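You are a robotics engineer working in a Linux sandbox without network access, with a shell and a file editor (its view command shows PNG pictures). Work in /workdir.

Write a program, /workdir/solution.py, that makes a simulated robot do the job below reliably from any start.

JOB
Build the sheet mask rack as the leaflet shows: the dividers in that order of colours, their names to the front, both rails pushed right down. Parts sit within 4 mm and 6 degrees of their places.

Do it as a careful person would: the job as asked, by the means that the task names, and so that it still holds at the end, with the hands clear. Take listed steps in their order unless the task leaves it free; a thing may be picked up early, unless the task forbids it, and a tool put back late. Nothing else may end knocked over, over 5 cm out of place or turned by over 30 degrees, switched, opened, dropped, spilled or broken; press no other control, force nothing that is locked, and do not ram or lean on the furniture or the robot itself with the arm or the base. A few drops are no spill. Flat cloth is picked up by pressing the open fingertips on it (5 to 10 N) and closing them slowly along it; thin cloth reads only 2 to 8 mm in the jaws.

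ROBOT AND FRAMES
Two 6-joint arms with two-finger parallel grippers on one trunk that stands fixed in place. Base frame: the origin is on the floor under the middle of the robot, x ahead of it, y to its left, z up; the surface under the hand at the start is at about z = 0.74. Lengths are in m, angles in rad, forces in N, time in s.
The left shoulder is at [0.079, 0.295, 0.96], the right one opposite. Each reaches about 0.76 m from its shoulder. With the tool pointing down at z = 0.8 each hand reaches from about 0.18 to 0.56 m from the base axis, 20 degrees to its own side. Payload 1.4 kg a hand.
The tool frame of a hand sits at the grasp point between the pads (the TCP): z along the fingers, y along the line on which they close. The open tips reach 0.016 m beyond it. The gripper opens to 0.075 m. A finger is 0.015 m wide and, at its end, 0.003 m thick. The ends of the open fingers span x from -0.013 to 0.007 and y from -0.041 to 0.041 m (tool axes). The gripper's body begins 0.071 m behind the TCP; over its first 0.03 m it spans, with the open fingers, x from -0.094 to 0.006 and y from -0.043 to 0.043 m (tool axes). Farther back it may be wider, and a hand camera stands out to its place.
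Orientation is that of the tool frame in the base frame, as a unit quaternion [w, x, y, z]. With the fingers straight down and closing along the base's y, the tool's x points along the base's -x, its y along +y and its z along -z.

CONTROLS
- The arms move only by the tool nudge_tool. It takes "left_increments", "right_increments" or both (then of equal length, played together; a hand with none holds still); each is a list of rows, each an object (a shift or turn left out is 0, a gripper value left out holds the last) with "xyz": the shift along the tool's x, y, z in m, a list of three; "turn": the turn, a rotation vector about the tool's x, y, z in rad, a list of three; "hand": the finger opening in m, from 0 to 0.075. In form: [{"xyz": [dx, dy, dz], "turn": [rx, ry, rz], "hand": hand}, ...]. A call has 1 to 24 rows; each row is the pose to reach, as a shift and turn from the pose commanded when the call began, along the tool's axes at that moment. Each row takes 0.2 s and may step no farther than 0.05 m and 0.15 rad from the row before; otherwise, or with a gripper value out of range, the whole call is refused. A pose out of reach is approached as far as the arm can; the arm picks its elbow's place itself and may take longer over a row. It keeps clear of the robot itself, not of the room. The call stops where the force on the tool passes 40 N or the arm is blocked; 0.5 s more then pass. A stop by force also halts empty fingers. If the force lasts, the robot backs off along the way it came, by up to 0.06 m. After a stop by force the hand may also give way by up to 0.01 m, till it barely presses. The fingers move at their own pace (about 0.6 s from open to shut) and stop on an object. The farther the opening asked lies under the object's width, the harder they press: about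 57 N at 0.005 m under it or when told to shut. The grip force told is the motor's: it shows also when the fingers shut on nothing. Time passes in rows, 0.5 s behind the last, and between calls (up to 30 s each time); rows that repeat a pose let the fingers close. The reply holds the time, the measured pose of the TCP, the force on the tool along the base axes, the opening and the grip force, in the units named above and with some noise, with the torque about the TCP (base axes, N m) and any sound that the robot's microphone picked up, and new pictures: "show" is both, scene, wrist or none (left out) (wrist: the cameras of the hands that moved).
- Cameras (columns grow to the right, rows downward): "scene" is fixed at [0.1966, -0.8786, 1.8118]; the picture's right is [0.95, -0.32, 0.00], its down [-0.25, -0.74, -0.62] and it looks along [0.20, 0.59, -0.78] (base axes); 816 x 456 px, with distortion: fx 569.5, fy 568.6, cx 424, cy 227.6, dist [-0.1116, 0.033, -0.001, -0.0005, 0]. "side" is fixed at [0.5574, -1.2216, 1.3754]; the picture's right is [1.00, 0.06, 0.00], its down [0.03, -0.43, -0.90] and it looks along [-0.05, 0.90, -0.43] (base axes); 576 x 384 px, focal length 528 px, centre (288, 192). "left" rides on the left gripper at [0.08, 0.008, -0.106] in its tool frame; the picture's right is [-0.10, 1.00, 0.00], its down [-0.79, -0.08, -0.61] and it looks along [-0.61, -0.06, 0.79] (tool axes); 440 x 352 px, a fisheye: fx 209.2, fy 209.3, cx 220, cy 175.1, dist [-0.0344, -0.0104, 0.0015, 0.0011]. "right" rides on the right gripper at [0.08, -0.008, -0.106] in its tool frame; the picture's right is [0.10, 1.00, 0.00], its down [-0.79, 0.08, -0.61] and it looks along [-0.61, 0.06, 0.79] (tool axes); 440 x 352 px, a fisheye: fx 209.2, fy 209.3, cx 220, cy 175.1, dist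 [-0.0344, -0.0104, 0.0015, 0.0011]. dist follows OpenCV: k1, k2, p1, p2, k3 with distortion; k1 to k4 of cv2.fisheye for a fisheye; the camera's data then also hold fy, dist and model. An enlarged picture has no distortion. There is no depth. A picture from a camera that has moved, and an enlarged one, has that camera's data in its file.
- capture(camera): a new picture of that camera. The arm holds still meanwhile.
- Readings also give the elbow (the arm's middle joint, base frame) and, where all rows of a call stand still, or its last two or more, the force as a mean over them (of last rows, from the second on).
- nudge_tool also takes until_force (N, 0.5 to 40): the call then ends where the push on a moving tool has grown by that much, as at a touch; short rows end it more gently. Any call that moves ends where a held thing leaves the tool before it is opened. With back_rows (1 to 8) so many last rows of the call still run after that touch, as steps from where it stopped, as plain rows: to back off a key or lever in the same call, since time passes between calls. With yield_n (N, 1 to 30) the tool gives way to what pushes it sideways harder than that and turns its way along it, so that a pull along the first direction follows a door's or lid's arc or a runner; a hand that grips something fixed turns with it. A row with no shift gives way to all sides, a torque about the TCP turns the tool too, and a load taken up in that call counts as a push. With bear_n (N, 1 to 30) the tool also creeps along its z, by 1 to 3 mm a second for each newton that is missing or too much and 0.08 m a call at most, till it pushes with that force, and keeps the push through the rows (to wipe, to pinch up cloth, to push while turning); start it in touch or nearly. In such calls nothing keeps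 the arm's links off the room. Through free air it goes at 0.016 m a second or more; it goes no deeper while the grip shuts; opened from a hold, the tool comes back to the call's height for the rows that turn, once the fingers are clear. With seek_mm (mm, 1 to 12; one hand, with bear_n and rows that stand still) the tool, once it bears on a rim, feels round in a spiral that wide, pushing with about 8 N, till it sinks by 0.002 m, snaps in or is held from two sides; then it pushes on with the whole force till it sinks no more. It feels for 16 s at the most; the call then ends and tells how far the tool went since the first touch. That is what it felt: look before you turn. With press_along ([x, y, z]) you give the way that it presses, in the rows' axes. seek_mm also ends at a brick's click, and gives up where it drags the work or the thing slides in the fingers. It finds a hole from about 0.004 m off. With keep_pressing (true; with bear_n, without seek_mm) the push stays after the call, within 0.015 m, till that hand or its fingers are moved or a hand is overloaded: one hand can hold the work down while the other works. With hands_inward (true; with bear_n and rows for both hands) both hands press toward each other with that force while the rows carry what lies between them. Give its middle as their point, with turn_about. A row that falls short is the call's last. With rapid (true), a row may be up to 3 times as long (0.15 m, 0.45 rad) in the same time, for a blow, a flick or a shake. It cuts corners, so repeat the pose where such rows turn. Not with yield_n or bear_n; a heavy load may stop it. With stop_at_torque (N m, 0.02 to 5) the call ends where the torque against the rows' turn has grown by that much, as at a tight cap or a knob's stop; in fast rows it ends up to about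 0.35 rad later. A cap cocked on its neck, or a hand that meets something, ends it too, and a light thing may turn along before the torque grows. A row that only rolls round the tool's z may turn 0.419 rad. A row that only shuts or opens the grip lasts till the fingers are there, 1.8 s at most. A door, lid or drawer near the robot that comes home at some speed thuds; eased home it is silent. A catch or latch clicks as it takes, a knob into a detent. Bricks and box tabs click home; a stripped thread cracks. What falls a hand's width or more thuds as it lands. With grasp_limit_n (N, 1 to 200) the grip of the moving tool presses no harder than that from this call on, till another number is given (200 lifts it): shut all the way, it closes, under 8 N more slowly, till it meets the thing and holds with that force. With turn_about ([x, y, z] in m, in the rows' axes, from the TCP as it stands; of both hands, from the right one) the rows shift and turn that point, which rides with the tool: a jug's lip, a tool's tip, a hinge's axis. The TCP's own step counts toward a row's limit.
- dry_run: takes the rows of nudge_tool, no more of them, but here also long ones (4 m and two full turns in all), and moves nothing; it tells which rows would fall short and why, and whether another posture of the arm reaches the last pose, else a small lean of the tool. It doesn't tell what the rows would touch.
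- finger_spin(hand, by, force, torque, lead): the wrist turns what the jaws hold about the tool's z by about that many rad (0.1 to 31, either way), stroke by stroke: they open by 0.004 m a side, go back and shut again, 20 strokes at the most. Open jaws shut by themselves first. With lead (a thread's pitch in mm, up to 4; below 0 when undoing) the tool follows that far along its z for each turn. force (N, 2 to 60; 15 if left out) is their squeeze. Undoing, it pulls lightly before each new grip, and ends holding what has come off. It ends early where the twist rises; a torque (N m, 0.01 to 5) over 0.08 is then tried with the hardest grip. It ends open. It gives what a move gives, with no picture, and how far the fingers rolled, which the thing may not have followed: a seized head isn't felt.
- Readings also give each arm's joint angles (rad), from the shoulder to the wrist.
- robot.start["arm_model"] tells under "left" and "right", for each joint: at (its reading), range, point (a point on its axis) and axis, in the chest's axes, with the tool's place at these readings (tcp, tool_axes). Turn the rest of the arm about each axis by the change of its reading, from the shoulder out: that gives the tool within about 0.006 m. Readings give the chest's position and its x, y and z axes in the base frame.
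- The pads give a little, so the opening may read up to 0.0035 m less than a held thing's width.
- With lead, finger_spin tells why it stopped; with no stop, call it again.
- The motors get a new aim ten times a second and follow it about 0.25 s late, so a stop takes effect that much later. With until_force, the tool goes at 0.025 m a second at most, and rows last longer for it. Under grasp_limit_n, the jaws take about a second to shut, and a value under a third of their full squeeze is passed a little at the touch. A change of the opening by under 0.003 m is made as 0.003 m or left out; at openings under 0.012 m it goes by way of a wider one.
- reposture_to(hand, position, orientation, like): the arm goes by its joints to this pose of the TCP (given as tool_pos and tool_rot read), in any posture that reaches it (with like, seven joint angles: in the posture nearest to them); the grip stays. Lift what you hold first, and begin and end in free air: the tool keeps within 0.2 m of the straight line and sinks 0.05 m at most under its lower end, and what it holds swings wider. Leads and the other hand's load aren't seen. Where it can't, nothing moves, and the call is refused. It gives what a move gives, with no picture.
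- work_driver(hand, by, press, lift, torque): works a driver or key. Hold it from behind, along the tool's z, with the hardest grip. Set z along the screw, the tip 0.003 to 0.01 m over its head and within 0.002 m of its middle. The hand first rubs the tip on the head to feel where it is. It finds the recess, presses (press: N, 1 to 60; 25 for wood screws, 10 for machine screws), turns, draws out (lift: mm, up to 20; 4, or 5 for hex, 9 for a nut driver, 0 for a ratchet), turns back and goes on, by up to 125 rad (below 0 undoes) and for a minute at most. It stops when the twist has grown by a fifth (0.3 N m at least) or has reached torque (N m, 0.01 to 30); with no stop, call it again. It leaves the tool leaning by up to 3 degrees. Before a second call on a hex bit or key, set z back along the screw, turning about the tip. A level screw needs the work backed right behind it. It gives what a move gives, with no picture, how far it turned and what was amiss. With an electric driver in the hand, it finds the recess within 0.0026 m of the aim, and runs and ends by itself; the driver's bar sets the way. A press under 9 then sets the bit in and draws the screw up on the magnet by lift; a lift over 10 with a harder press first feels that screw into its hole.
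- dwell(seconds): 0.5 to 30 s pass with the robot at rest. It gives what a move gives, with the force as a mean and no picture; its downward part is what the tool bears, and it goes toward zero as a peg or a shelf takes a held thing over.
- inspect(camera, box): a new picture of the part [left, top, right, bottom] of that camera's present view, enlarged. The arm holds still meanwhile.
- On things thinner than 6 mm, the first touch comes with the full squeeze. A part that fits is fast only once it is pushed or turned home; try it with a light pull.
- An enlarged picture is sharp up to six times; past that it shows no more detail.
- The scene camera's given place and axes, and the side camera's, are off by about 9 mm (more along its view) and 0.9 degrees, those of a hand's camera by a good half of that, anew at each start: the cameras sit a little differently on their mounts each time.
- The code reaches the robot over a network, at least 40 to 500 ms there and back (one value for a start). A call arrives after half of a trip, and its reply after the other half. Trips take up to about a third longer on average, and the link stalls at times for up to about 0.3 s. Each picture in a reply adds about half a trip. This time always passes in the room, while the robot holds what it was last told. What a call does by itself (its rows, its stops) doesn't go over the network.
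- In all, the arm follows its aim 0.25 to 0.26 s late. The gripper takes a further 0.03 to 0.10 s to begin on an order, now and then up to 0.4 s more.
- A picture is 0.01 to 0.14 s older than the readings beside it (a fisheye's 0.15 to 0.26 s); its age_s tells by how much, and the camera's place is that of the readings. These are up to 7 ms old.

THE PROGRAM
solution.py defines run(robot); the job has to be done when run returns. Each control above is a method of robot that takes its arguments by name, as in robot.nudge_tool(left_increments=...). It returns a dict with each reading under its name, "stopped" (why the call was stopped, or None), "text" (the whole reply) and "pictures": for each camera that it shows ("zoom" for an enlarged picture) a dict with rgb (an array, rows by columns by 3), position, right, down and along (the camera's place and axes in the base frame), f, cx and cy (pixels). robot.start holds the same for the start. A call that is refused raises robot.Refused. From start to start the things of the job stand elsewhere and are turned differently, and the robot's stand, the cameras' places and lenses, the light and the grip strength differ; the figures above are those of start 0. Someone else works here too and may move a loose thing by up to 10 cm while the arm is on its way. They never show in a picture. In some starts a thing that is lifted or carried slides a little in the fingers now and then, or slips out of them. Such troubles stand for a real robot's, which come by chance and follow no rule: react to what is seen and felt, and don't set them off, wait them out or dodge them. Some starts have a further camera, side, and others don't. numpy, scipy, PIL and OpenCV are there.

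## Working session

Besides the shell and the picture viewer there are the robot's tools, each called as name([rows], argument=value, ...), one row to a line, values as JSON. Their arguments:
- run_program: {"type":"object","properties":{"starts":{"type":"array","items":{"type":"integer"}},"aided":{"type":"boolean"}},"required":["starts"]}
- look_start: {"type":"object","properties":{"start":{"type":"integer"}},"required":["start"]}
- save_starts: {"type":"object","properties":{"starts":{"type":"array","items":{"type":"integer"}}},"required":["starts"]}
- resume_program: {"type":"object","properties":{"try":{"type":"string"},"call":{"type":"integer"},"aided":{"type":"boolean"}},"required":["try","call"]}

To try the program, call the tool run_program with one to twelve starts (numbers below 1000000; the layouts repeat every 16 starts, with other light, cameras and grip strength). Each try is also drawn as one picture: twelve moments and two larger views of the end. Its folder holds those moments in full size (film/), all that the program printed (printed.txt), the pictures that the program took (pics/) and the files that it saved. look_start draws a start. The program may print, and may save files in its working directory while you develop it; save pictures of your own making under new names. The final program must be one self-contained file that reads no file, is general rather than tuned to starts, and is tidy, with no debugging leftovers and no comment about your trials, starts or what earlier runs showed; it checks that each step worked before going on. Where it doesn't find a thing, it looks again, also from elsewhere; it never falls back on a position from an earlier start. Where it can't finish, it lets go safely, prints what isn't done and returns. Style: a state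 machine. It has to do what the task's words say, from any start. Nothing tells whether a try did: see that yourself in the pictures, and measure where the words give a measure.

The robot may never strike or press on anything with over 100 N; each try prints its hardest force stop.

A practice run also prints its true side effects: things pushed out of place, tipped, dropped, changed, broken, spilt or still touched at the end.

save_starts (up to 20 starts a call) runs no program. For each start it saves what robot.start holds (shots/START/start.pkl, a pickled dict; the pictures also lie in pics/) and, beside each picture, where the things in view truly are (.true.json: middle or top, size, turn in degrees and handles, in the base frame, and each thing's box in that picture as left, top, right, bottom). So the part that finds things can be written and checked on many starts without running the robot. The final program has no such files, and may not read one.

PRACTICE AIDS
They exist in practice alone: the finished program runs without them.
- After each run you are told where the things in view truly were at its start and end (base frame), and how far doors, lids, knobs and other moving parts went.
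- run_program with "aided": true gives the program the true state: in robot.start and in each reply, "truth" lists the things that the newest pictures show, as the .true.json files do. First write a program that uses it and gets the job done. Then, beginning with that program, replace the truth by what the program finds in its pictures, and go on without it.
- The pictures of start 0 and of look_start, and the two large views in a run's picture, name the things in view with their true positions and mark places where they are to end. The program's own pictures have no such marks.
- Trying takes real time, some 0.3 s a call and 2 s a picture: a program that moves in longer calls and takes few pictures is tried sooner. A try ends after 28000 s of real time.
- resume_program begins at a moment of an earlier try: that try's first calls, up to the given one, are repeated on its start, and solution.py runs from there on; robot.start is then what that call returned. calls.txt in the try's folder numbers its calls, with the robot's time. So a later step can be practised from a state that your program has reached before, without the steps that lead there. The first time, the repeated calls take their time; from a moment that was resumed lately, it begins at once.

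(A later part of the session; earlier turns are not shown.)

```bash
cd /workdir && ls && wc -l solution.py src/* && cat build.sh
```

```text
__pycache__
_dev.py
_lib.py
basemove.py
both.sh
build.sh
chain.py
chk.py
col.py
dev
drops.py
dry.py
dry_extra.py
dryfall.py
drysum.sh
dv.py
ed.py
exp
fin.py
final_v1.py
forces.py
ik2.py
ins.py
kin.py
lean.py
meet.py
meet2.py
meetlib.py
mont.py
mounts.pkl
near.py
pics
pj.py
reach.py
reach2.py
redo.py
regress.py
rp.py
runs
shots
slips.py
solution.py
src
src_016
src_bak_ctx10
src_bak_ctx11
src_bak_ctx12
src_bak_ctx13
src_bak_ctx14
src_bak_ctx9
src_bak_v1
start0
summ.sh
t1.py
t10.py
t11.py
t12.py
t13.py
t14.py
t15.py
t2.py
t20.py
t21.py
t22.py
t23.py
t24.py
t25.py
t26.py
t27.py
t28.py
t29.py
t3.py
t30.py
t31.py
t32.py
t33.py
t34.py
t35.py
t36.py
t37.py
t38.py
t39.py
t4.py
t40.py
t41.py
t42.py
t43.py
t44.py
t45.py
t46.py
t47.py
t48.py
t49.py
t5.py
t50.py
t51.py
t52.py
t53.py
t54.py
t55.py
t56.py
t57.py
t58.py
t59.py
t6.py
t60.py
t61.py
t62.py
t63.py
t64.py
t65.py
t66.py
t67.py
t68.py
t69.py
t7.pkl
t7.py
t8.py
t9.py
tr.py
ut.py
v
vz.py
  2457 solution.py
    89 src/a_geometry.py
   313 src/b_shapes.py
   330 src/c_vision.py
   247 src/d_arm.py
   458 src/e_cell.py
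   358 src/f_planner.py
   662 src/g_job.py
  4914 total
#!/bin/bash
# build.sh final | build.sh dev [stop_after] [resume_run call [state]]
cd /workdir
cat src/*.py > solution.py
if [ "$1" = dev ]; then
  cat dev/wrap.py >> solution.py
  echo "_STOP_AFTER = '$2'" >> solution.py
  if [ -n "$3" ]; then echo "_RESUME = ('/workdir/runs/$3', $4, ${5:+'$5'})" >> solution.py; else echo "_RESUME = None" >> solution.py; fi
  [ -n "$EXTRA" ] && cat $EXTRA >> solution.py
fi
python3 -m py_compile solution.py && wc -l solution.py
```

```bash
cd /workdir && cat src/g_job.py | sed -n 1,340p
```

```text
# ----------------------------------------------------------------------------------- the job

RAIL_TILT = 14
PLATE_CAUGHT, RAIL_CAUGHT = 8 * MM, 13 * MM
LEANING, NEARLY_UPRIGHT = 2 * MM, 1.5 * MM
PULLS = np.array([0, 12, 24, 35, 55, 75, 100]) * MM
MOST_OUT_OF_PLACE = 43 * MM
MOST_STEPS, MOST_NUDGES = 90, 5
ROUND_ABOUT = (0, 0), (-0.09, 0), (-0.03, 0.12), (-0.03, -0.12), (0.08, 0)


class Job:
    """The state machine: each state is a method that returns the next state."""

    def __init__(self, robot):
        self.cell, self.failures = Cell(robot), (Setback, robot.Refused, ValueError)
        self.part = self.arm = self.watcher = self.grasp = self.handover = self.berth = self.way = None
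        self.pulls, self.lost_at, self.steps = {}, {}, Counter()
        self.tries = self.nudges = self.spare = 0

    def run(self):
        state = self.survey
        while state:
            self.steps[self.part] += 1
            if self.steps[self.part] > MOST_STEPS:
                state = self.finish
            try:
                state = state()
            except self.failures as setback:
                print(f"{state.__name__}: {setback}")
                self.steps[self.part] += 5
                state = {OutOfReach: self.reconsider, LoadUnseen: self.regain}.get(type(setback), self.recover)

    # Moves and looks that several states share.

    @property
    def touch(self):
        """The force that counts as a touch; it grows with each setback, lest it is only friction."""
        return 10 + 3 * min(self.cell.setbacks + self.tries, 6)

    @property
    def for_good(self):
        """Whether the part at hand is bound for its own seat."""
        return np.allclose(self.berth, self.part.seat)

    @staticmethod
    def check(arm, stopped=None):
        if arm.load and not arm.feels(arm.load):
            raise Setback(f"the {arm.load.name} has slipped out")
        if stopped:
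            raise Setback(f"the {arm.side} arm was stopped: {stopped}")

    def move(self, arm, *poses, **options):
        self.check(arm, arm.move(*poses, **options))

    def try_travel(self, arm, *goals):
        """Goes to the first of the goals to which there is a free way. Returns whether there was one."""
        other = self.cell.other(arm)
        for attempt, goal in enumerate(goals[:3] * 2):
            if attempt == len(goals[:3]) and not other.load:
                self.park(other)
            poses = route(self.cell, arm, goal)
            if poses is not None:
                self.move(arm, *poses)
                return True
        return False

    def travel(self, arm, *goals):
        if not self.try_travel(arm, *goals):
            raise Setback(f"the {arm.side} arm has no free way")

    def park(self, arm):
        goal = tool_pose([0.31, arm.sign * 0.36, 0.98], np.pi, 0)
        poses = route(self.cell, arm, goal) if np.abs(goal - arm.pose).max() > 0.03 else None
        if poses is not None:
            self.move(arm, *poses)
        if arm is self.watcher:
            self.watcher = None

    def make_room(self, arm, poses):
        """Sends the other arm away if it stands near these poses."""
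        other = self.cell.other(arm)
        ignore = [body for body in self.cell.bodies() if not body.rides_on(other.hand)]
        if clearance(self.cell, arm, poses, ignore=ignore, table=False).min() < 0.8 * FAR:
            self.park(other)

    def find(self, arm, stand, pinned=False):
        """Looks down on a stand from one place after another, asking a little less of the fit each time."""
        cell = self.cell
        for attempt, shift in enumerate(ROUND_ABOUT[:1] * 2 + ROUND_ABOUT[1:] + ROUND_ABOUT[:1]):
            goal, least = overview(arm, stand.pose[:2, 3] + shift), 0.92 - 0.025 * attempt
            self.make_room(arm, [goal])
            self.travel(arm, goal)
            if not arm.calibrated:
                cell.calibrate(arm)
            if arm.lessons and stand in cell.stands and self.find_again(arm, stand, least - 0.05):
                return
            if cell.locate(arm, stand, least, pinned):
                return
        cell.forget(stand)
        raise Setback(f"the {stand.name} is not to be seen")

    def find_again(self, arm, stand, least):
        """Whether the stand is where it was, perhaps partly under a part that has been dropped."""
        if self.cell.look([arm], stand, least=least):
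            return True
        place = self.lost_at.get(self.part)
        if place is None or self.part.known or stand is not self.cell.stand_near(place):
            return False
        self.cell.find_loose(arm, self.part, stand, place)
        return self.part.known and self.cell.look([arm], stand, least=least)

    def lose(self, part):
        self.lost_at[part], part.known = transform(part.pose, part.shape.face.mean(0))[:2], False

    def look(self, arms, body, unrest=1.0):
        """Looks at a stand or a part in it. A loose part can be its own landmark; for a plate that is best."""
        stand, part = body.parent or body, self.part
        shown = [part] if part and part.known and part.parent in (stand, *(arm.hand for arm in arms)) else []
        marks = [(stand, unrest), (stand, 3 * unrest)]
        if body is part and (part.fallen or part.grounded):
            marks.insert(2 * part.is_rail, (part, 1.5))
        views = next(filter(None, (self.cell.look(arms, mark, shown, size) for mark, size in marks)), None)
        if views is None:
            raise Setback(f"the {stand.name} is not where it was")
        if shown and not part.known:
            self.lose(part)
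            raise Setback(f"the {part.name} is not where it was")
        return views

    def look_at_rack(self):
        return self.look([arm for arm in (self.watcher, self.arm) if arm], self.cell.base)

    def sees_part(self, views):
        return self.cell.share(views, [self.part]) > 0.72

    def look_from(self, arm, stand, points, side, rank=0):
        """Takes the camera to where it sees the points from that side of the stand, and looks."""
        self.park(self.cell.other(arm))
        poses = vantage(self.cell, arm, transform(stand.pose, points), stand.pose[:3, :3] @ side)
        self.travel(arm, *(poses[rank:] or poses))
        return self.look([arm], stand)

    def face_load(self, holder):
        """Takes the other hand's camera to where it sees a face of what this hand holds."""
        part, watcher = holder.load, self.cell.other(holder)
        side = part.pose[:3, 0] * np.sign(part.pose[:2, 0] @ (watcher.kinematics.column - part.pose[:2, 3]))
        self.travel(watcher, *vantage(self.cell, watcher, transform(part.pose, part.shape.face), side))

    def sight_load(self, holder):
        if not self.cell.look_at_load(holder):
            raise LoadUnseen(f"the {self.part.name} is not seen in the hand")

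    def reach_for(self, arm, body, grip, opening):
        """Takes the fingers to a grip on a stand or on a part in it, with looks on the way."""
        back = body.shape.backed_off(grip[None])[0]
        near = shifted(grip, unit(back[:3, 3] - grip[:3, 3]) * 12 * MM)

        def entry():
            """Clear of the body and, as far as the arm reaches, over its top even if it leans."""
            pose = body.rest_pose @ back
            poses = [shifted(pose, share * (transform(body.pose, back[:3, 3]) - pose[:3, 3])) for share in (1, 0.5, 0)]
            return poses[np.argmax(np.minimum(arm.solve(poses)[1], 4 * MM))]

        self.make_room(arm, [body.rest_pose @ grip, entry()])
        arm.grip(opening)
        self.travel(arm, stand_off(self.cell, arm, entry()))
        self.look([arm], body)
        if arm.solve([entry(), body.rest_pose @ grip])[1].min() < 2 * MM:
            raise OutOfReach(f"the {arm.side} arm does not reach the {body.name} this way")
        self.travel(arm, entry())
        self.look([arm], body)
        self.move(arm, entry(), body.rest_pose @ near, pace=10 * MM, rest=3, until_force=self.touch + 2)
        self.look([arm], body)
        self.check(arm, arm.home_in(body.rest_pose @ near, spread(0.8, 0.8)))
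        self.move(arm, body.rest_pose @ grip, pace=5 * MM, rest=3, until_force=self.touch + 2)

    def let_go(self, arm, part):
        """Opens the fingers as far as there is room, and draws them off the part."""
        arm.load, grip = None, invert(part.pose) @ arm.pose
        roomy = [opening for opening in part.narrow + np.array([4, 8]) * MM
                 if clearance(self.cell, arm, [arm.pose], opening, ignore=[part])[0] > 3 * MM]
        arm.grip(part.opening_for(grip) if by_edges(grip) else max(roomy, default=part.narrow))
        self.move(arm, part.pose @ part.shape.backed_off(invert(part.pose) @ arm.pose[None])[0], pace=10 * MM)

    def best_grip(self, body, grips, merits, opening, leeway=0.0):
        """The hand and the grip that suit a body best where it is."""
        rated = {arm: merits(arm) + rate(self.cell, arm, body, body.rest_pose, grips, opening, leeway, self.spare)
                 for arm in self.cell.arms.values()}
        arm = max(rated, key=lambda arm: rated[arm].max())
        if rated[arm].max() == -np.inf:
            raise Setback(f"neither hand can get at the {body.name}")
        return arm, grips[rated[arm].argmax()]

    def slide(self, stand, distance):
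        """Hooks a finger into a stand's front and slides it that far to the back (or to the front)."""
        cell = self.cell
        opening, tilt = (0, 25 * DEG) if distance > 0 else (24.3 * MM, 0)
        tips = fingertip_poses(lattice([0], [0], [0], [-90, 90], [-30, -15, 0, 15, 30]))
        hands = frame(-EX * (opening / 2 + 1.8 * MM)) @ tips
        hooks = np.vstack([frame(tip, -EY * tilt) @ hands for tip in stand.shape.HOOKS[int(distance > 0)]])
        end = stand.pose @ frame(EX * (distance + np.sign(distance) * 20 * MM))
        arm, hook = self.best_grip(stand, hooks, lambda arm: rate(cell, arm, stand, end, hooks, opening, 30 * MM)
                                   - np.abs(hooks[:, 1, 2]) - hooks[:, 0, 3] / (20 * MM), opening)
        self.reach_for(arm, stand, hook, opening)
        start, play, lag = stand.pose, np.sign(distance) * (2 if stand is cell.base else 5) * MM, 0.0
        goal = start @ frame(EX * (distance + play)) @ hook
        for _ in range(3):
            self.move(arm, goal, pace=4 * MM)
            behind = start[:3, 0] @ (goal[:3, 3] - arm.pose[:3, 3])
            lag += behind
            if abs(behind) < 3 * MM:
                break
        stand.local = start @ frame(EX * (distance - behind))
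        self.move(arm, shifted(arm.pose, -lag * start[:3, 0]), pace=8 * MM)
        self.move(arm, stand.pose @ hook @ BACK_OFF, pace=10 * MM)
        try:
            self.look([arm], stand, unrest=2)
        finally:
            stand.drawn += transform(invert(stand.pose), start[:3, 3])[0]

    def berths(self):
        """Where on the base the part at hand may go: its seat, and for a plate the free front groove."""
        part, front = self.part, self.cell.plates[-1].seat
        return [part.seat] + [front] * (not part.is_rail and (part.fallen or part.parent is not self.cell.base))

    def releases(self, berth):
        """The poses in which the part at hand can be let go there."""
        base, part = self.cell.base.pose, self.part
        if part.is_rail:
            return [base @ part.lowered([0, 0, 5], RAIL_TILT, turn) for turn in (0, np.pi)]
        return [base @ berth]

    def rate_setting(self, arm, grips, berth, leeway=0.0):
        return np.array([rate(self.cell, arm, self.part, pose, grips, self.part.narrow, leeway)
                         for pose in self.releases(berth)])

    def rate_rescue(self, giver):
        """How well each grip of the other hand leads on for a fallen part: to the base, back again or to a tray."""
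        (grips, holds), taker, seat = grips_for(self.part), self.cell.other(giver), self.part.seat
        own, staged, back = (self.rate_setting(arm, grips, berth, LEEWAY / 2).max(0)
                             for arm, berth in ((taker, seat), (taker, self.berths()[-1]), (giver, seat)))
        onward, firm = np.maximum(staged - REGRIP_COST, -2 * REGRIP_COST), best_few(holds, 120)
        onward[firm] = np.maximum(onward[firm], passing_on(grips[firm], grips, holds + back) - HANDOVER_COST)
        return holds + np.maximum(own, onward)

    def tray_place(self):
        """A tray and a free place in it where the hand can stand the part that it holds, if there is one."""
        cell, part, grip = self.cell, self.part, invert(self.part.local)
        if part.is_rail:
            places = [(tray, RAIL_IN_TRAY @ frame(turn=EZ * turn))
                      for tray in cell.trays.values() if not cell.riders(tray) for turn in (0, np.pi)]
        else:
            places = [(tray, slot) for tray in cell.trays.values() for slot in cell.free_slots(tray, tray.shape.used)]
        merits = [rate(cell, self.arm, part, tray.pose @ place, grip[None], part.narrow, LEEWAY)[0]
                  for tray, place in places]
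        return None if by_edges(grip) or max(merits, default=-np.inf) == -np.inf else places[np.argmax(merits)]

    def way_in(self):
        """The poses of the part from just above its seat to home, and the point that leads.

        A plate dips one corner into the groove, leans it against the groove's end and then levels out.
        A rail, tilted to keep the fingers off the plates, combs their ears into line, moves in against
        their shoulders and slides down these into the notches.
        """
        base, part = self.cell.base.pose, self.part
        if part.is_rail:
            sways = self.cell.sways() / MM
            aim = (sways.min() + sways.max()) / 2 + (0, 1.2, -1.2, 0)[self.tries]
            shifts = (aim, 6, 25), (aim, 6, 17), (aim / 2, 6, 13.5), (0, -4.5, 11.5), (0, -4, 6), (0, -1, 1)
            return [base @ part.lowered(shift, RAIL_TILT, self.way * np.pi) for shift in shifts], np.eye(4)
        corner, slide = frame(EY * self.way * part.shape.high[1]), 5 + 2.5 * self.tries
        steps = [frame([0, self.way * y * MM, z * MM], -EX * self.way * tilt * DEG)
                 for y, z, tilt in ((-3, 19, 4), (-3, 10, 4), (slide, 9, 4), (slide - 1, 6, 0.5), (0.5, -4, 0))]
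        return [base @ self.berth @ corner @ step @ invert(corner) for step in steps], corner

    def stray_plate(self):
        """The plate to stand upright next, if the rack leans or its plates lean both ways."""
        cell, sways = self.cell, self.cell.sways()
        fewest = min(np.flatnonzero(sways > LEANING), np.flatnonzero(sways < -LEANING), key=len)
        if self.nudges >= MOST_NUDGES:
            return None
        if self.part is None:
            return cell.plates[-1] if abs(np.median(sways)) > NEARLY_UPRIGHT else None
        return cell.plates[fewest[-1]] if len(fewest) and not any(rail.placed for rail in cell.rails.values()) else None

    # The states.

    def survey(self):
        """Each free hand finds the base and its own tray, and what is in them."""
        cell = self.cell
        for count, arm in enumerate(arm for arm in cell.arms.values() if not arm.load):
            tray, rail = cell.trays[arm.side], cell.rails[arm.side]
            arm.grip(WIDE_OPEN)
            self.find(arm, cell.base, pinned=count > 0)
            self.find(arm, tray)
            cell.take_stock(arm, tray)
            if not rail.known:
                cell.find_loose(arm, rail, tray, (tray.pose @ RAIL_IN_TRAY)[:2, 3])
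            self.park(arm)
        return self.carry if self.arm and self.arm.load else self.next_part

    def next_part(self):
        cell = self.cell
        part = next((part for part in cell.parts if not part.placed), None)
        if part is not self.part:
            cell.setbacks = self.nudges = self.spare = 0
        self.part, self.watcher, self.tries = part, None, 0
        if part is None:
            return self.tidy_up
        if not part.known:
            return self.search
        if part.fallen:
            return self.retrieve
        if part.is_rail and not part.grounded:
            return self.press
        return self.straighten if part.is_rail and self.stray_plate() else self.plan

    def search(self):
        """Looks for a missing part from several places: where it was lost, then in and round the trays and the base."""
        cell, part = self.cell, self.part
        visits = [(rank, self.lost_at[part]) for rank in range(len(ROUND_ABOUT)) if part in self.lost_at]
        visits += [(rank, stand.pose[:2, 3]) for rank in range(len(ROUND_ABOUT)) for stand in cell.stands[::-1]]
        for rank, place in visits:
            stand, arm = cell.stand_near(place), cell.arms["left" if place[1] > 0 else "right"]
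            self.park(cell.other(arm))
            self.travel(arm, overview(arm, place + ROUND_ABOUT[rank]))
            cell.look([arm], stand)
            cell.find_loose(arm, part, stand, place + np.divide(ROUND_ABOUT[rank], 2))
            if not part.known and (stand is cell.base or not part.is_rail):
                tops = lattice(stand.shape.SLOTS, [-60 * MM, 60 * MM], [90 * MM])
                views = self.look_from(arm, stand, tops, -EX, 6 * rank)
                if part.is_rail:
                    cell.gap_under(views, part, part.seat)
                else:
                    cell.take_stock(arm, stand)
                if not part.known:
                    cell.find_loose(arm, part, stand, place)
```

```bash
cd /workdir && cat src/g_job.py | sed -n 340,662p
```

```text
                    cell.find_loose(arm, part, stand, place)
            if part.known:
                return self.next_part
        for tray in cell.trays.values():
            cell.forget(tray)
        raise Setback(f"the {part.name} is not to be seen")

    def retrieve(self):
        """Chooses a grip on a fallen part such that the other hand can take it over, and how far to draw its stand."""
        cell, part, stand = self.cell, self.part, self.part.parent
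        takings = {arm: self.rate_rescue(arm) for arm in cell.arms.values()}
        on_stand = stand.distance(np.r_[transform(part.pose, part.shape.face.mean(0))[:2], TABLE]) < 0
        for pull in PULLS[::2] if on_stand else PULLS[:1]:
            with stand.imagined_at(stand.local @ frame(-EX * pull)):
                choice = choose_rescue(cell, part, takings, self.spare)
            if choice:
                (self.arm, self.grasp), self.pulls = choice, {stand: pull + 5 * MM}
                return self.draw_nearer if pull else self.pick
        raise Setback(f"neither hand can get at the fallen {part.name}")

    def plan(self):
        """Chooses the hand and the grip for the pick, and what has to be drawn nearer first."""
        cell, part = self.cell, self.part
        stands, (grips, holds) = (part.parent, cell.base), grips_for(part)
        leeway = LEEWAY * min(cell.setbacks, 3) / 4

        def nearer(stand, pull):
            return stand.imagined_at(stand.local @ frame(-EX * pull))

        @cache
        def picking(arm, pull):
            with nearer(part.parent, pull):
                return holds + rate(cell, arm, part, part.rest_pose, grips, part.wide, spare=self.spare)

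        @cache
        def setting(arm, pull):
            with nearer(cell.base, pull):
                return [holds + self.rate_setting(arm, grips, berth, leeway).max(0) for berth in self.berths()]

        def trouble(pulls):
            return sum(20 * MM + pull + 0.1 * (stand.drawn + pull + 5 * MM > MOST_OUT_OF_PLACE)
                       for stand, pull in zip(stands, pulls) if pull)

        for pulls in sorted(itertools.product(PULLS, PULLS), key=trouble):
            if part.parent is cell.base and pulls[0] != pulls[1]:
                continue
            choice = choose_grasp(cell, part, {arm: picking(arm, pulls[0]) for arm in cell.arms.values()},
                                  *({arm: setting(arm, pulls[1])[i] for arm in cell.arms.values()} for i in (0, -1)))
            if choice:
                self.arm, self.grasp = choice
                self.pulls = {stand: pull + 5 * MM for stand, pull in zip(stands, pulls) if pull}
                return self.draw_nearer if self.pulls else self.pick
        raise Setback(f"neither hand can bring the {part.name} to its place")

    def draw_nearer(self):
        for stand, pull in self.pulls.items():
            self.slide(stand, -pull)
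        return self.next_part

    def pick(self):
        arm, part = self.arm, self.part
        self.reach_for(arm, part, self.grasp, part.opening_for(self.grasp))
        part.local = invert(part.parent.pose) @ part.rest_pose
        if not arm.take(part):
            self.lose(part)
            raise Setback(f"the fingers missed the {part.name}")
        self.move(arm, shifted(arm.pose, EZ * 30 * MM), pace=8 * MM)
        return self.carry

    def carry(self):
        """Decides how the part gets to its seat: straight, by the other hand, by the front groove or by a tray."""
        cell, part, arm = self.cell, self.part, self.arm
        grip, (grips, holds) = invert(part.local), grips_for(part)
        for self.berth in () if by_edges(grip) else self.berths():
            if self.rate_setting(arm, grip[None], self.berth, LEEWAY).max() > -np.inf:
                return self.approach
            taking = holds + self.rate_setting(cell.other(arm), grips, self.berth, LEEWAY / 2).max(0)
            self.handover = (choose_handover(cell, part, arm, grip, taking)
                             or choose_handover(cell, part, arm, grip, taking, any_way=True))
            if self.handover:
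                return self.hand_over
        if self.tray_place():
            return self.put_back
        self.handover = choose_handover(cell, part, arm, grip, self.rate_rescue(arm), any_way=True)
        if not self.handover:
            raise Setback(f"the {arm.side} hand cannot pass the {part.name} on")
        return self.hand_over

    def hand_over(self):
        cell, part, giver = self.cell, self.part, self.arm
        taker, (take, place) = cell.other(giver), self.handover
        back = part.shape.backed_off(take[None])[0]
        self.make_room(giver, [place @ invert(part.local)])
        self.travel(giver, place @ invert(part.local))
        taker.grip(part.wide)
        self.face_load(giver)
        self.sight_load(giver)
        if hand_gaps(invert(part.local)[None], take[None]) < HANDS_APART / 2:
            return self.carry
        self.travel(taker, part.pose @ back)
        self.sight_load(giver)
        self.move(taker, part.pose @ back, part.pose @ take, pace=12 * MM)
        self.sight_load(giver)
        self.check(taker, taker.home_in(part.pose @ take, spread(1, 1)))
        if not taker.take(part):
            raise Setback(f"the fingers missed the {part.name}")
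        self.arm = taker
        self.let_go(giver, part)
        return self.carry

    def put_back(self):
        """Stands the part in a tray, to grip it anew or to be rid of it."""
        part, arm, (tray, place) = self.part, self.arm, self.tray_place()

        def above(height):
            return shifted(tray.pose @ place @ invert(part.local), EZ * height * MM)

        self.make_room(arm, [above(0)])
        self.travel(arm, above(50))
        for height in (28, 22):
            self.look([arm], tray)
            self.check(arm, arm.home_in(above(height), spread(0.7, 0.5)))
        arm.move(above(-6), pace=2.5 * MM, until_force=self.touch)
        if arm.pose[2, 3] > above(9)[2, 3]:
            raise Setback(f"the {part.name} does not go into the {tray.name}")
        part.parent, part.local = tray, place
        self.let_go(arm, part)
        return self.next_part

    def approach(self):
        """Brings the part near its seat and, if there is room, the other hand's camera to where it sees both."""
        cell, part, arm = self.cell, self.part, self.arm
        watcher, grip = cell.other(arm), invert(part.local)
        turn = int(self.rate_setting(arm, grip[None], self.berth, LEEWAY).argmax())
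        self.way = turn if part.is_rail else 1 if transform(grip, EZ * -30 * MM)[1] > 0 else -1
        goal = self.releases(self.berth)[turn] @ grip
        waiting = [shifted(goal, cell.base.pose[:3, :3] @ shift) for shift in part.waiting]
        self.make_room(arm, [goal, *waiting])
        self.travel(arm, *waiting)
        side = cell.base.pose[:3, :3] @ [-1, np.sign(part.seat[1, 3]), 0]
        visits = [arm.pose, goal @ BACK_OFF]
        with arm.hand.imagined_at(shifted(goal, EZ * 18 * MM)):
            poses = vantage(cell, watcher, transform(part.pose, part.shape.face), side, visits, cell.base)
        self.watcher, self.tries = watcher if self.try_travel(watcher, *poses[:2], *poses[9:10]) else None, 0
        return self.align

    def align(self):
        part, arm = self.part, self.arm
        tolerance = spread([1.3, 0.7, 2] if part.is_rail else [0.8, 1.3, 2], [1, 1.2, 0.6])
        for _ in range(6):
            if not self.sees_part(self.look_at_rack()):
                raise LoadUnseen(f"the {part.name} is not seen in the hand")
            if self.rate_setting(arm, invert(part.local)[None], self.berth, 1.5 * LEEWAY).max() == -np.inf:
                return self.carry
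            (hover, *_), lead = self.way_in()
            miss = np.abs(difference(hover @ lead, part.pose @ lead))
            if (miss < tolerance).all():
                break
            if miss[3:].max() > 15 * DEG:
                return self.approach
            self.check(arm, arm.home_in(hover @ invert(part.local), spread(0.7, 0.5)))
            if arm.fell_short:
                raise Setback(f"the {arm.side} arm does not reach the {part.name}'s place")
        return self.insert

    def insert(self):
        """Lowers the part along its way in; a plate that sticks on the last stretch gets a second push.

        A plate is far enough in once the groove holds both its ends; a rail, once it has caught all
        the ears and lies over the notches.
        """
        base, part, arm = self.cell.base, self.part, self.arm
        start = invert(base.pose) @ arm.pose
        for first in (1, -2):
            arm.move(*(self.way_in()[0][first:] @ invert(part.local)), pace=2.5 * MM, until_force=self.touch)
            self.check(arm)
            seen = self.sees_part(self.look_at_rack())
            gap = part.height_above(base.pose @ self.berth) if seen else np.inf
            if part.is_rail or not 2 * MM < gap < 12 * MM:
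                break
        outward = abs(transform(invert(base.pose) @ part.pose, EZ * RAIL_TEETH)[1]) - abs(part.seat[1, 3])
        caught = gap < part.play or gap < RAIL_CAUGHT and outward < 1 * MM if part.is_rail else gap < PLATE_CAUGHT
        if caught and gap > -5 * MM:
            return self.release
        self.move(arm, shifted(arm.pose, EZ * 8 * MM), base.pose @ start, pace=4 * MM)
        self.tries += 1
        if self.tries <= 3:
            return self.align
        if not self.tray_place():
            raise Setback(f"the {part.name} does not go in")
        self.cell.setbacks += 1
        return self.put_back

    def release(self):
        """Lets go. A seated plate is tipped to the back of its play, so that all stand alike for the rails."""
        base, part, arm = self.cell.base, self.part, self.arm
        part.attach(base)
        if not part.is_rail and self.for_good:
            arm.load = None
            arm.grip(part.narrow)
            push = arm.width / 2 - part.shape.high[0] + MOST_SWAY * (arm.pose[2, 3] - part.pose[2, 3])
            self.move(arm, shifted(arm.pose, push * base.pose[:3, 0]), pace=3 * MM, rest=2)
        self.let_go(arm, part)
        self.tries = 0
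        return self.press if part.is_rail else self.verify

    def press(self):
        """Pushes a rail right down with the closed fingertips."""
        cell, part = self.cell, self.part
        part.local, self.berth = shifted(part.seat, EX * np.median(cell.sways())), part.seat
        grips, holds = grips_for(part)
        spots = part.lowered([0, 1, 12 + 9], 5) @ grips
        arm, spot = self.best_grip(cell.base, spots, lambda arm: holds + 3 * (arm is self.arm), 0, LEEWAY)
        self.arm, self.watcher = arm, self.watcher if arm is self.arm else None
        self.reach_for(arm, cell.base, spot, 0)
        arm.move(shifted(cell.base.pose @ spot, -EZ * (12 + self.touch) * MM), pace=2.5 * MM, until_force=self.touch)
        self.move(arm, cell.base.pose @ spot, cell.base.pose @ spot @ BACK_OFF, pace=10 * MM)
        return self.verify

    def verify(self):
        """Checks that the part has gone home. One that has not is pressed harder or set anew."""
        part = self.part
        self.arm.grip(part.wide)
        gap = self.cell.gap_under(self.look_at_rack(), part, self.berth)
        part.placed = gap < part.play and self.for_good
        self.tries += 1
        if gap < part.play:
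            return self.next_part
        if part.is_rail and part.known:
            return self.press if self.tries < 3 else self.plan
        raise Setback(f"the {part.name} has not gone home")

    def straighten(self):
        """Stands a leaning plate upright with a slow, light pinch; rails take the others along."""
        cell, plate = self.cell, self.stray_plate()
        self.nudges += 1
        grips, holds = grips_for(plate)
        merits = grips[:, 2, 3] / (20 * MM) + np.minimum(holds, 0.5)
        arm, grip = self.best_grip(plate, grips, lambda arm: merits, plate.wide, LEEWAY)
        self.reach_for(arm, plate, grip, plate.wide)
        arm.grip(0, force=3)
        plate.local = upright(plate.local)
        self.let_go(arm, plate)
        self.look([arm], cell.base)
        return self.next_part

    def reconsider(self):
        """Plans anew, with more reach to spare."""
        self.spare += 8 * MM
        return self.next_part

    def regain(self):
        """Finds a part that has slid far in the fingers, before it is carried anywhere."""
        cell, holder = self.cell, self.arm
        watcher = cell.other(holder)
        if clearance(cell, watcher, [watcher.pose])[0] < 25 * MM:
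            self.move(watcher, watcher.pose @ BACK_OFF, pace=8 * MM)
        if clearance(cell, holder, [holder.pose])[0] < FAR:
            self.move(holder, shifted(holder.pose, EZ * 30 * MM), pace=8 * MM)
        for _ in range(3):
            cell.setbacks += 1
            self.face_load(holder)
            if cell.look_at_load(holder):
                return self.carry
        raise Setback(f"the {self.part.name} is not to be seen in the hand")

    def recover(self):
        """Draws both hands back and surveys the table anew."""
        self.cell.setbacks += 1
        self.tries = self.spare = 0
        for arm in self.cell.arms.values():
            if arm.load and not arm.feels(arm.load):
                self.lose(arm.load)
                arm.load = None
                arm.grip(min(arm.width + 8 * MM, WIDE_OPEN))
            if not arm.load and self.part:
                arm.grip(max(arm.width, self.part.narrow + 8 * MM))
            if clearance(self.cell, arm, [arm.pose])[0] < 25 * MM:
                arm.move(shifted(arm.pose, EZ * 35 * MM) if arm.load else arm.pose @ BACK_OFF, pace=8 * MM)
        for arm in self.cell.arms.values():
            self.park(arm)
        return self.survey

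    def tidy_up(self):
        """Puts back what was drawn far, and stands the rack upright."""
        for stand in self.cell.stands:
            if stand.drawn > MOST_OUT_OF_PLACE and self.cell.setbacks < 4:
                self.slide(stand, stand.drawn - MOST_OUT_OF_PLACE / 2)
        return self.straighten if self.stray_plate() else self.look_over

    def look_over(self):
        """Checks from both sides that the rails are right down and that the rack is upright."""
        cell = self.cell
        for side, rail in cell.rails.items():
            arm = cell.arms[side]
            views = self.look_from(arm, cell.base, transform(rail.seat, rail.shape.face), [-0.5, arm.sign, 0])
            rail.placed, rail.known = cell.gap_under(views, rail, rail.seat) < rail.play, True
        return self.finish if all(part.placed for part in cell.parts) and not self.stray_plate() else self.next_part

    def finish(self):
        """Puts down what is still held, takes the hands away and tells what is not done."""
        cell = self.cell
        with suppress(*self.failures):
            if self.arm and self.arm.load and self.tray_place():
                self.put_back()
        for arm in cell.arms.values():
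            with suppress(*self.failures):
                if arm.load:
                    self.park(arm)
                    arm.move(shifted(arm.pose, -EZ * 0.22), pace=5 * MM, until_force=8)
                    self.let_go(arm, arm.load)
                self.park(arm)
        missing = [part.name for part in cell.parts if not part.placed]
        if missing:
            print("Not in place:", ", ".join(missing))
        elif abs(np.median(cell.sways())) > LEANING:
            print("The rack is built, but it still leans.")
        else:
            print("The rack is built.")


def run(robot):
    Job(robot).run()
```

```bash
cd /workdir && ./build.sh final && diff solution.py final_v1.py; grep -n "truth\|open(\|pickle\|_RESUME\|_STOP" solution.py | head; cat t66.py; cp solution.py final_v2.py
```

```text
2457 solution.py
225,226c225,226
<     # Where plates stand, how far aside, the height of its outline, and where a fingertip can pull and push it.
<     SLOTS, ASIDE, FLOOR, TOP = GROOVES * MM, [0], 7 * MM, 23 * MM
---
>     # Where plates stand, the height of its outline, and where a fingertip can pull and push it.
>     SLOTS, FLOOR, TOP = GROOVES * MM, 7 * MM, 23 * MM
248,249c248
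<     SLOTS, ASIDE = np.array([105, 60, 15, -30]) * MM, np.array([0, -12, 12, -24, 24]) * MM
<     FLOOR, TOP = 4 * MM, 12 * MM
---
>     SLOTS, FLOOR, TOP = np.array([105, 60, 15, -30]) * MM, 4 * MM, 12 * MM
1063c1062
<             play = spread([0, 1 if self.placed else 30, 0], EY * MOST_SWAY / DEG)
---
>             play = spread([0, 1 if self.placed else 15, 0], EY * MOST_SWAY / DEG)
1225,1226c1224
<             for aside in stand.shape.ASIDE if self.colour_share(view, plate) > 0.25 else ():
<                 plate.local = shifted(slot, EY * aside)
---
>             if self.colour_share(view, plate) > 0.25:
1228,1230c1226,1227
<                 score = self.colour_share(view, plate) * self.share([view], [plate]) - 0.1 * (aside != 0)
<                 if score > scores[i, j]:
<                     scores[i, j], places[i, j] = score, shifted(slot, EY * plate.local[1, 3])
---
>                 scores[i, j] = self.colour_share(view, plate) * self.share([view], [plate])
>                 places[i, j] = shifted(slot, EY * plate.local[1, 3])
import numpy as np,cv2,glob
D={
200:(-90,[(504,-107),(587,-107),(560,-107),(532,-107),(504,-107),(475,-107),(447,-107),(419,-107),(504,-40),(503,-174)]),
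201:(-87,[(464,-137),(549,-132),(520,-134),(492,-135),(464,-137),(436,-138),(408,-139),(380,-141),(461,-70),(468,-203)]),
202:(-93,[(431,-176),(515,-180),(487,-178),(459,-177),(431,-175),(403,-174),(375,-172),(347,-171),(434,-108),(427,-241)]),
203:(-92,[(435,-164),(519,-167),(491,-166),(463,-165),(435,-164),(407,-163),(379,-162),(351,-160),(437,-97),(432,-230)]),
204:(-82,[(454,-177),(537,-164),(509,-168),(481,-172),(454,-176),(426,-180),(398,-185),(371,-189),(444,-111),(463,-242)]),
205:(-86,[(344,-160),(428,-154),(399,-156),(372,-158),(344,-160),(316,-162),(288,-164),(260,-166),(339,-94),(348,-227)]),
206:(-97,[(488,-116),(572,-125),(544,-122),(516,-118),(488,-115),(460,-112),(433,-109),(404,-105),(496,-49),(480,-182)]),
207:(-98,[(477,-165),(560,-177),(533,-173),(505,-169),(477,-166),(449,-162),(421,-158),(394,-154),(486,-99),(468,-232)]),
208:(-90,[(450,-150),(534,-150),(506,-150),(478,-150),(450,-150),(422,-150),(394,-150),(366,-150),(451,-83),(450,-217)]),
209:(-102,[(420,-173),(503,-189),(475,-184),(448,-178),(420,-173),(393,-167),(365,-161),(338,-156),(433,-107),(407,-237)]),
210:(-91,[(535,-134),(618,-136),(590,-135),(562,-135),(534,-134),(506,-134),(478,-134),(450,-133),(535,-68),(532,-201)]),
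211:(-92,[(425,-104),(509,-108),(481,-107),(453,-106),(425,-105),(397,-103),(369,-102),(341,-101),(428,-38),(422,-171)])}
seat=np.array([(x,0) for x in range(84,-85,-28)]+[(0,66.5),(0,-66.5)])
for s,(yaw,P) in D.items():
    a=np.radians(yaw+90);R=np.array([[np.cos(a),-np.sin(a)],[np.sin(a),np.cos(a)]]);P=np.array(P,float)
    e=np.linalg.norm((P[1:]-P[0])@R-seat,axis=1);print(s,'worst %.1f mm'%e.max())
t=[]
for s in D:
    f=sorted(glob.glob(f'runs/042_start{s}/pics/*_zoom.png'))[-2:]
    im=np.hstack([cv2.resize(cv2.imread(x),(310,310),interpolation=cv2.INTER_AREA) for x in f]);im=np.clip(im*1.3,0,255).astype(np.uint8)
    cv2.putText(im,str(s),(5,20),0,.7,(0,255,255),2);t.append(im)
cv2.imwrite('v/a.png',np.vstack([np.hstack(t[i:i+3]) for i in range(0,12,3)]))
```

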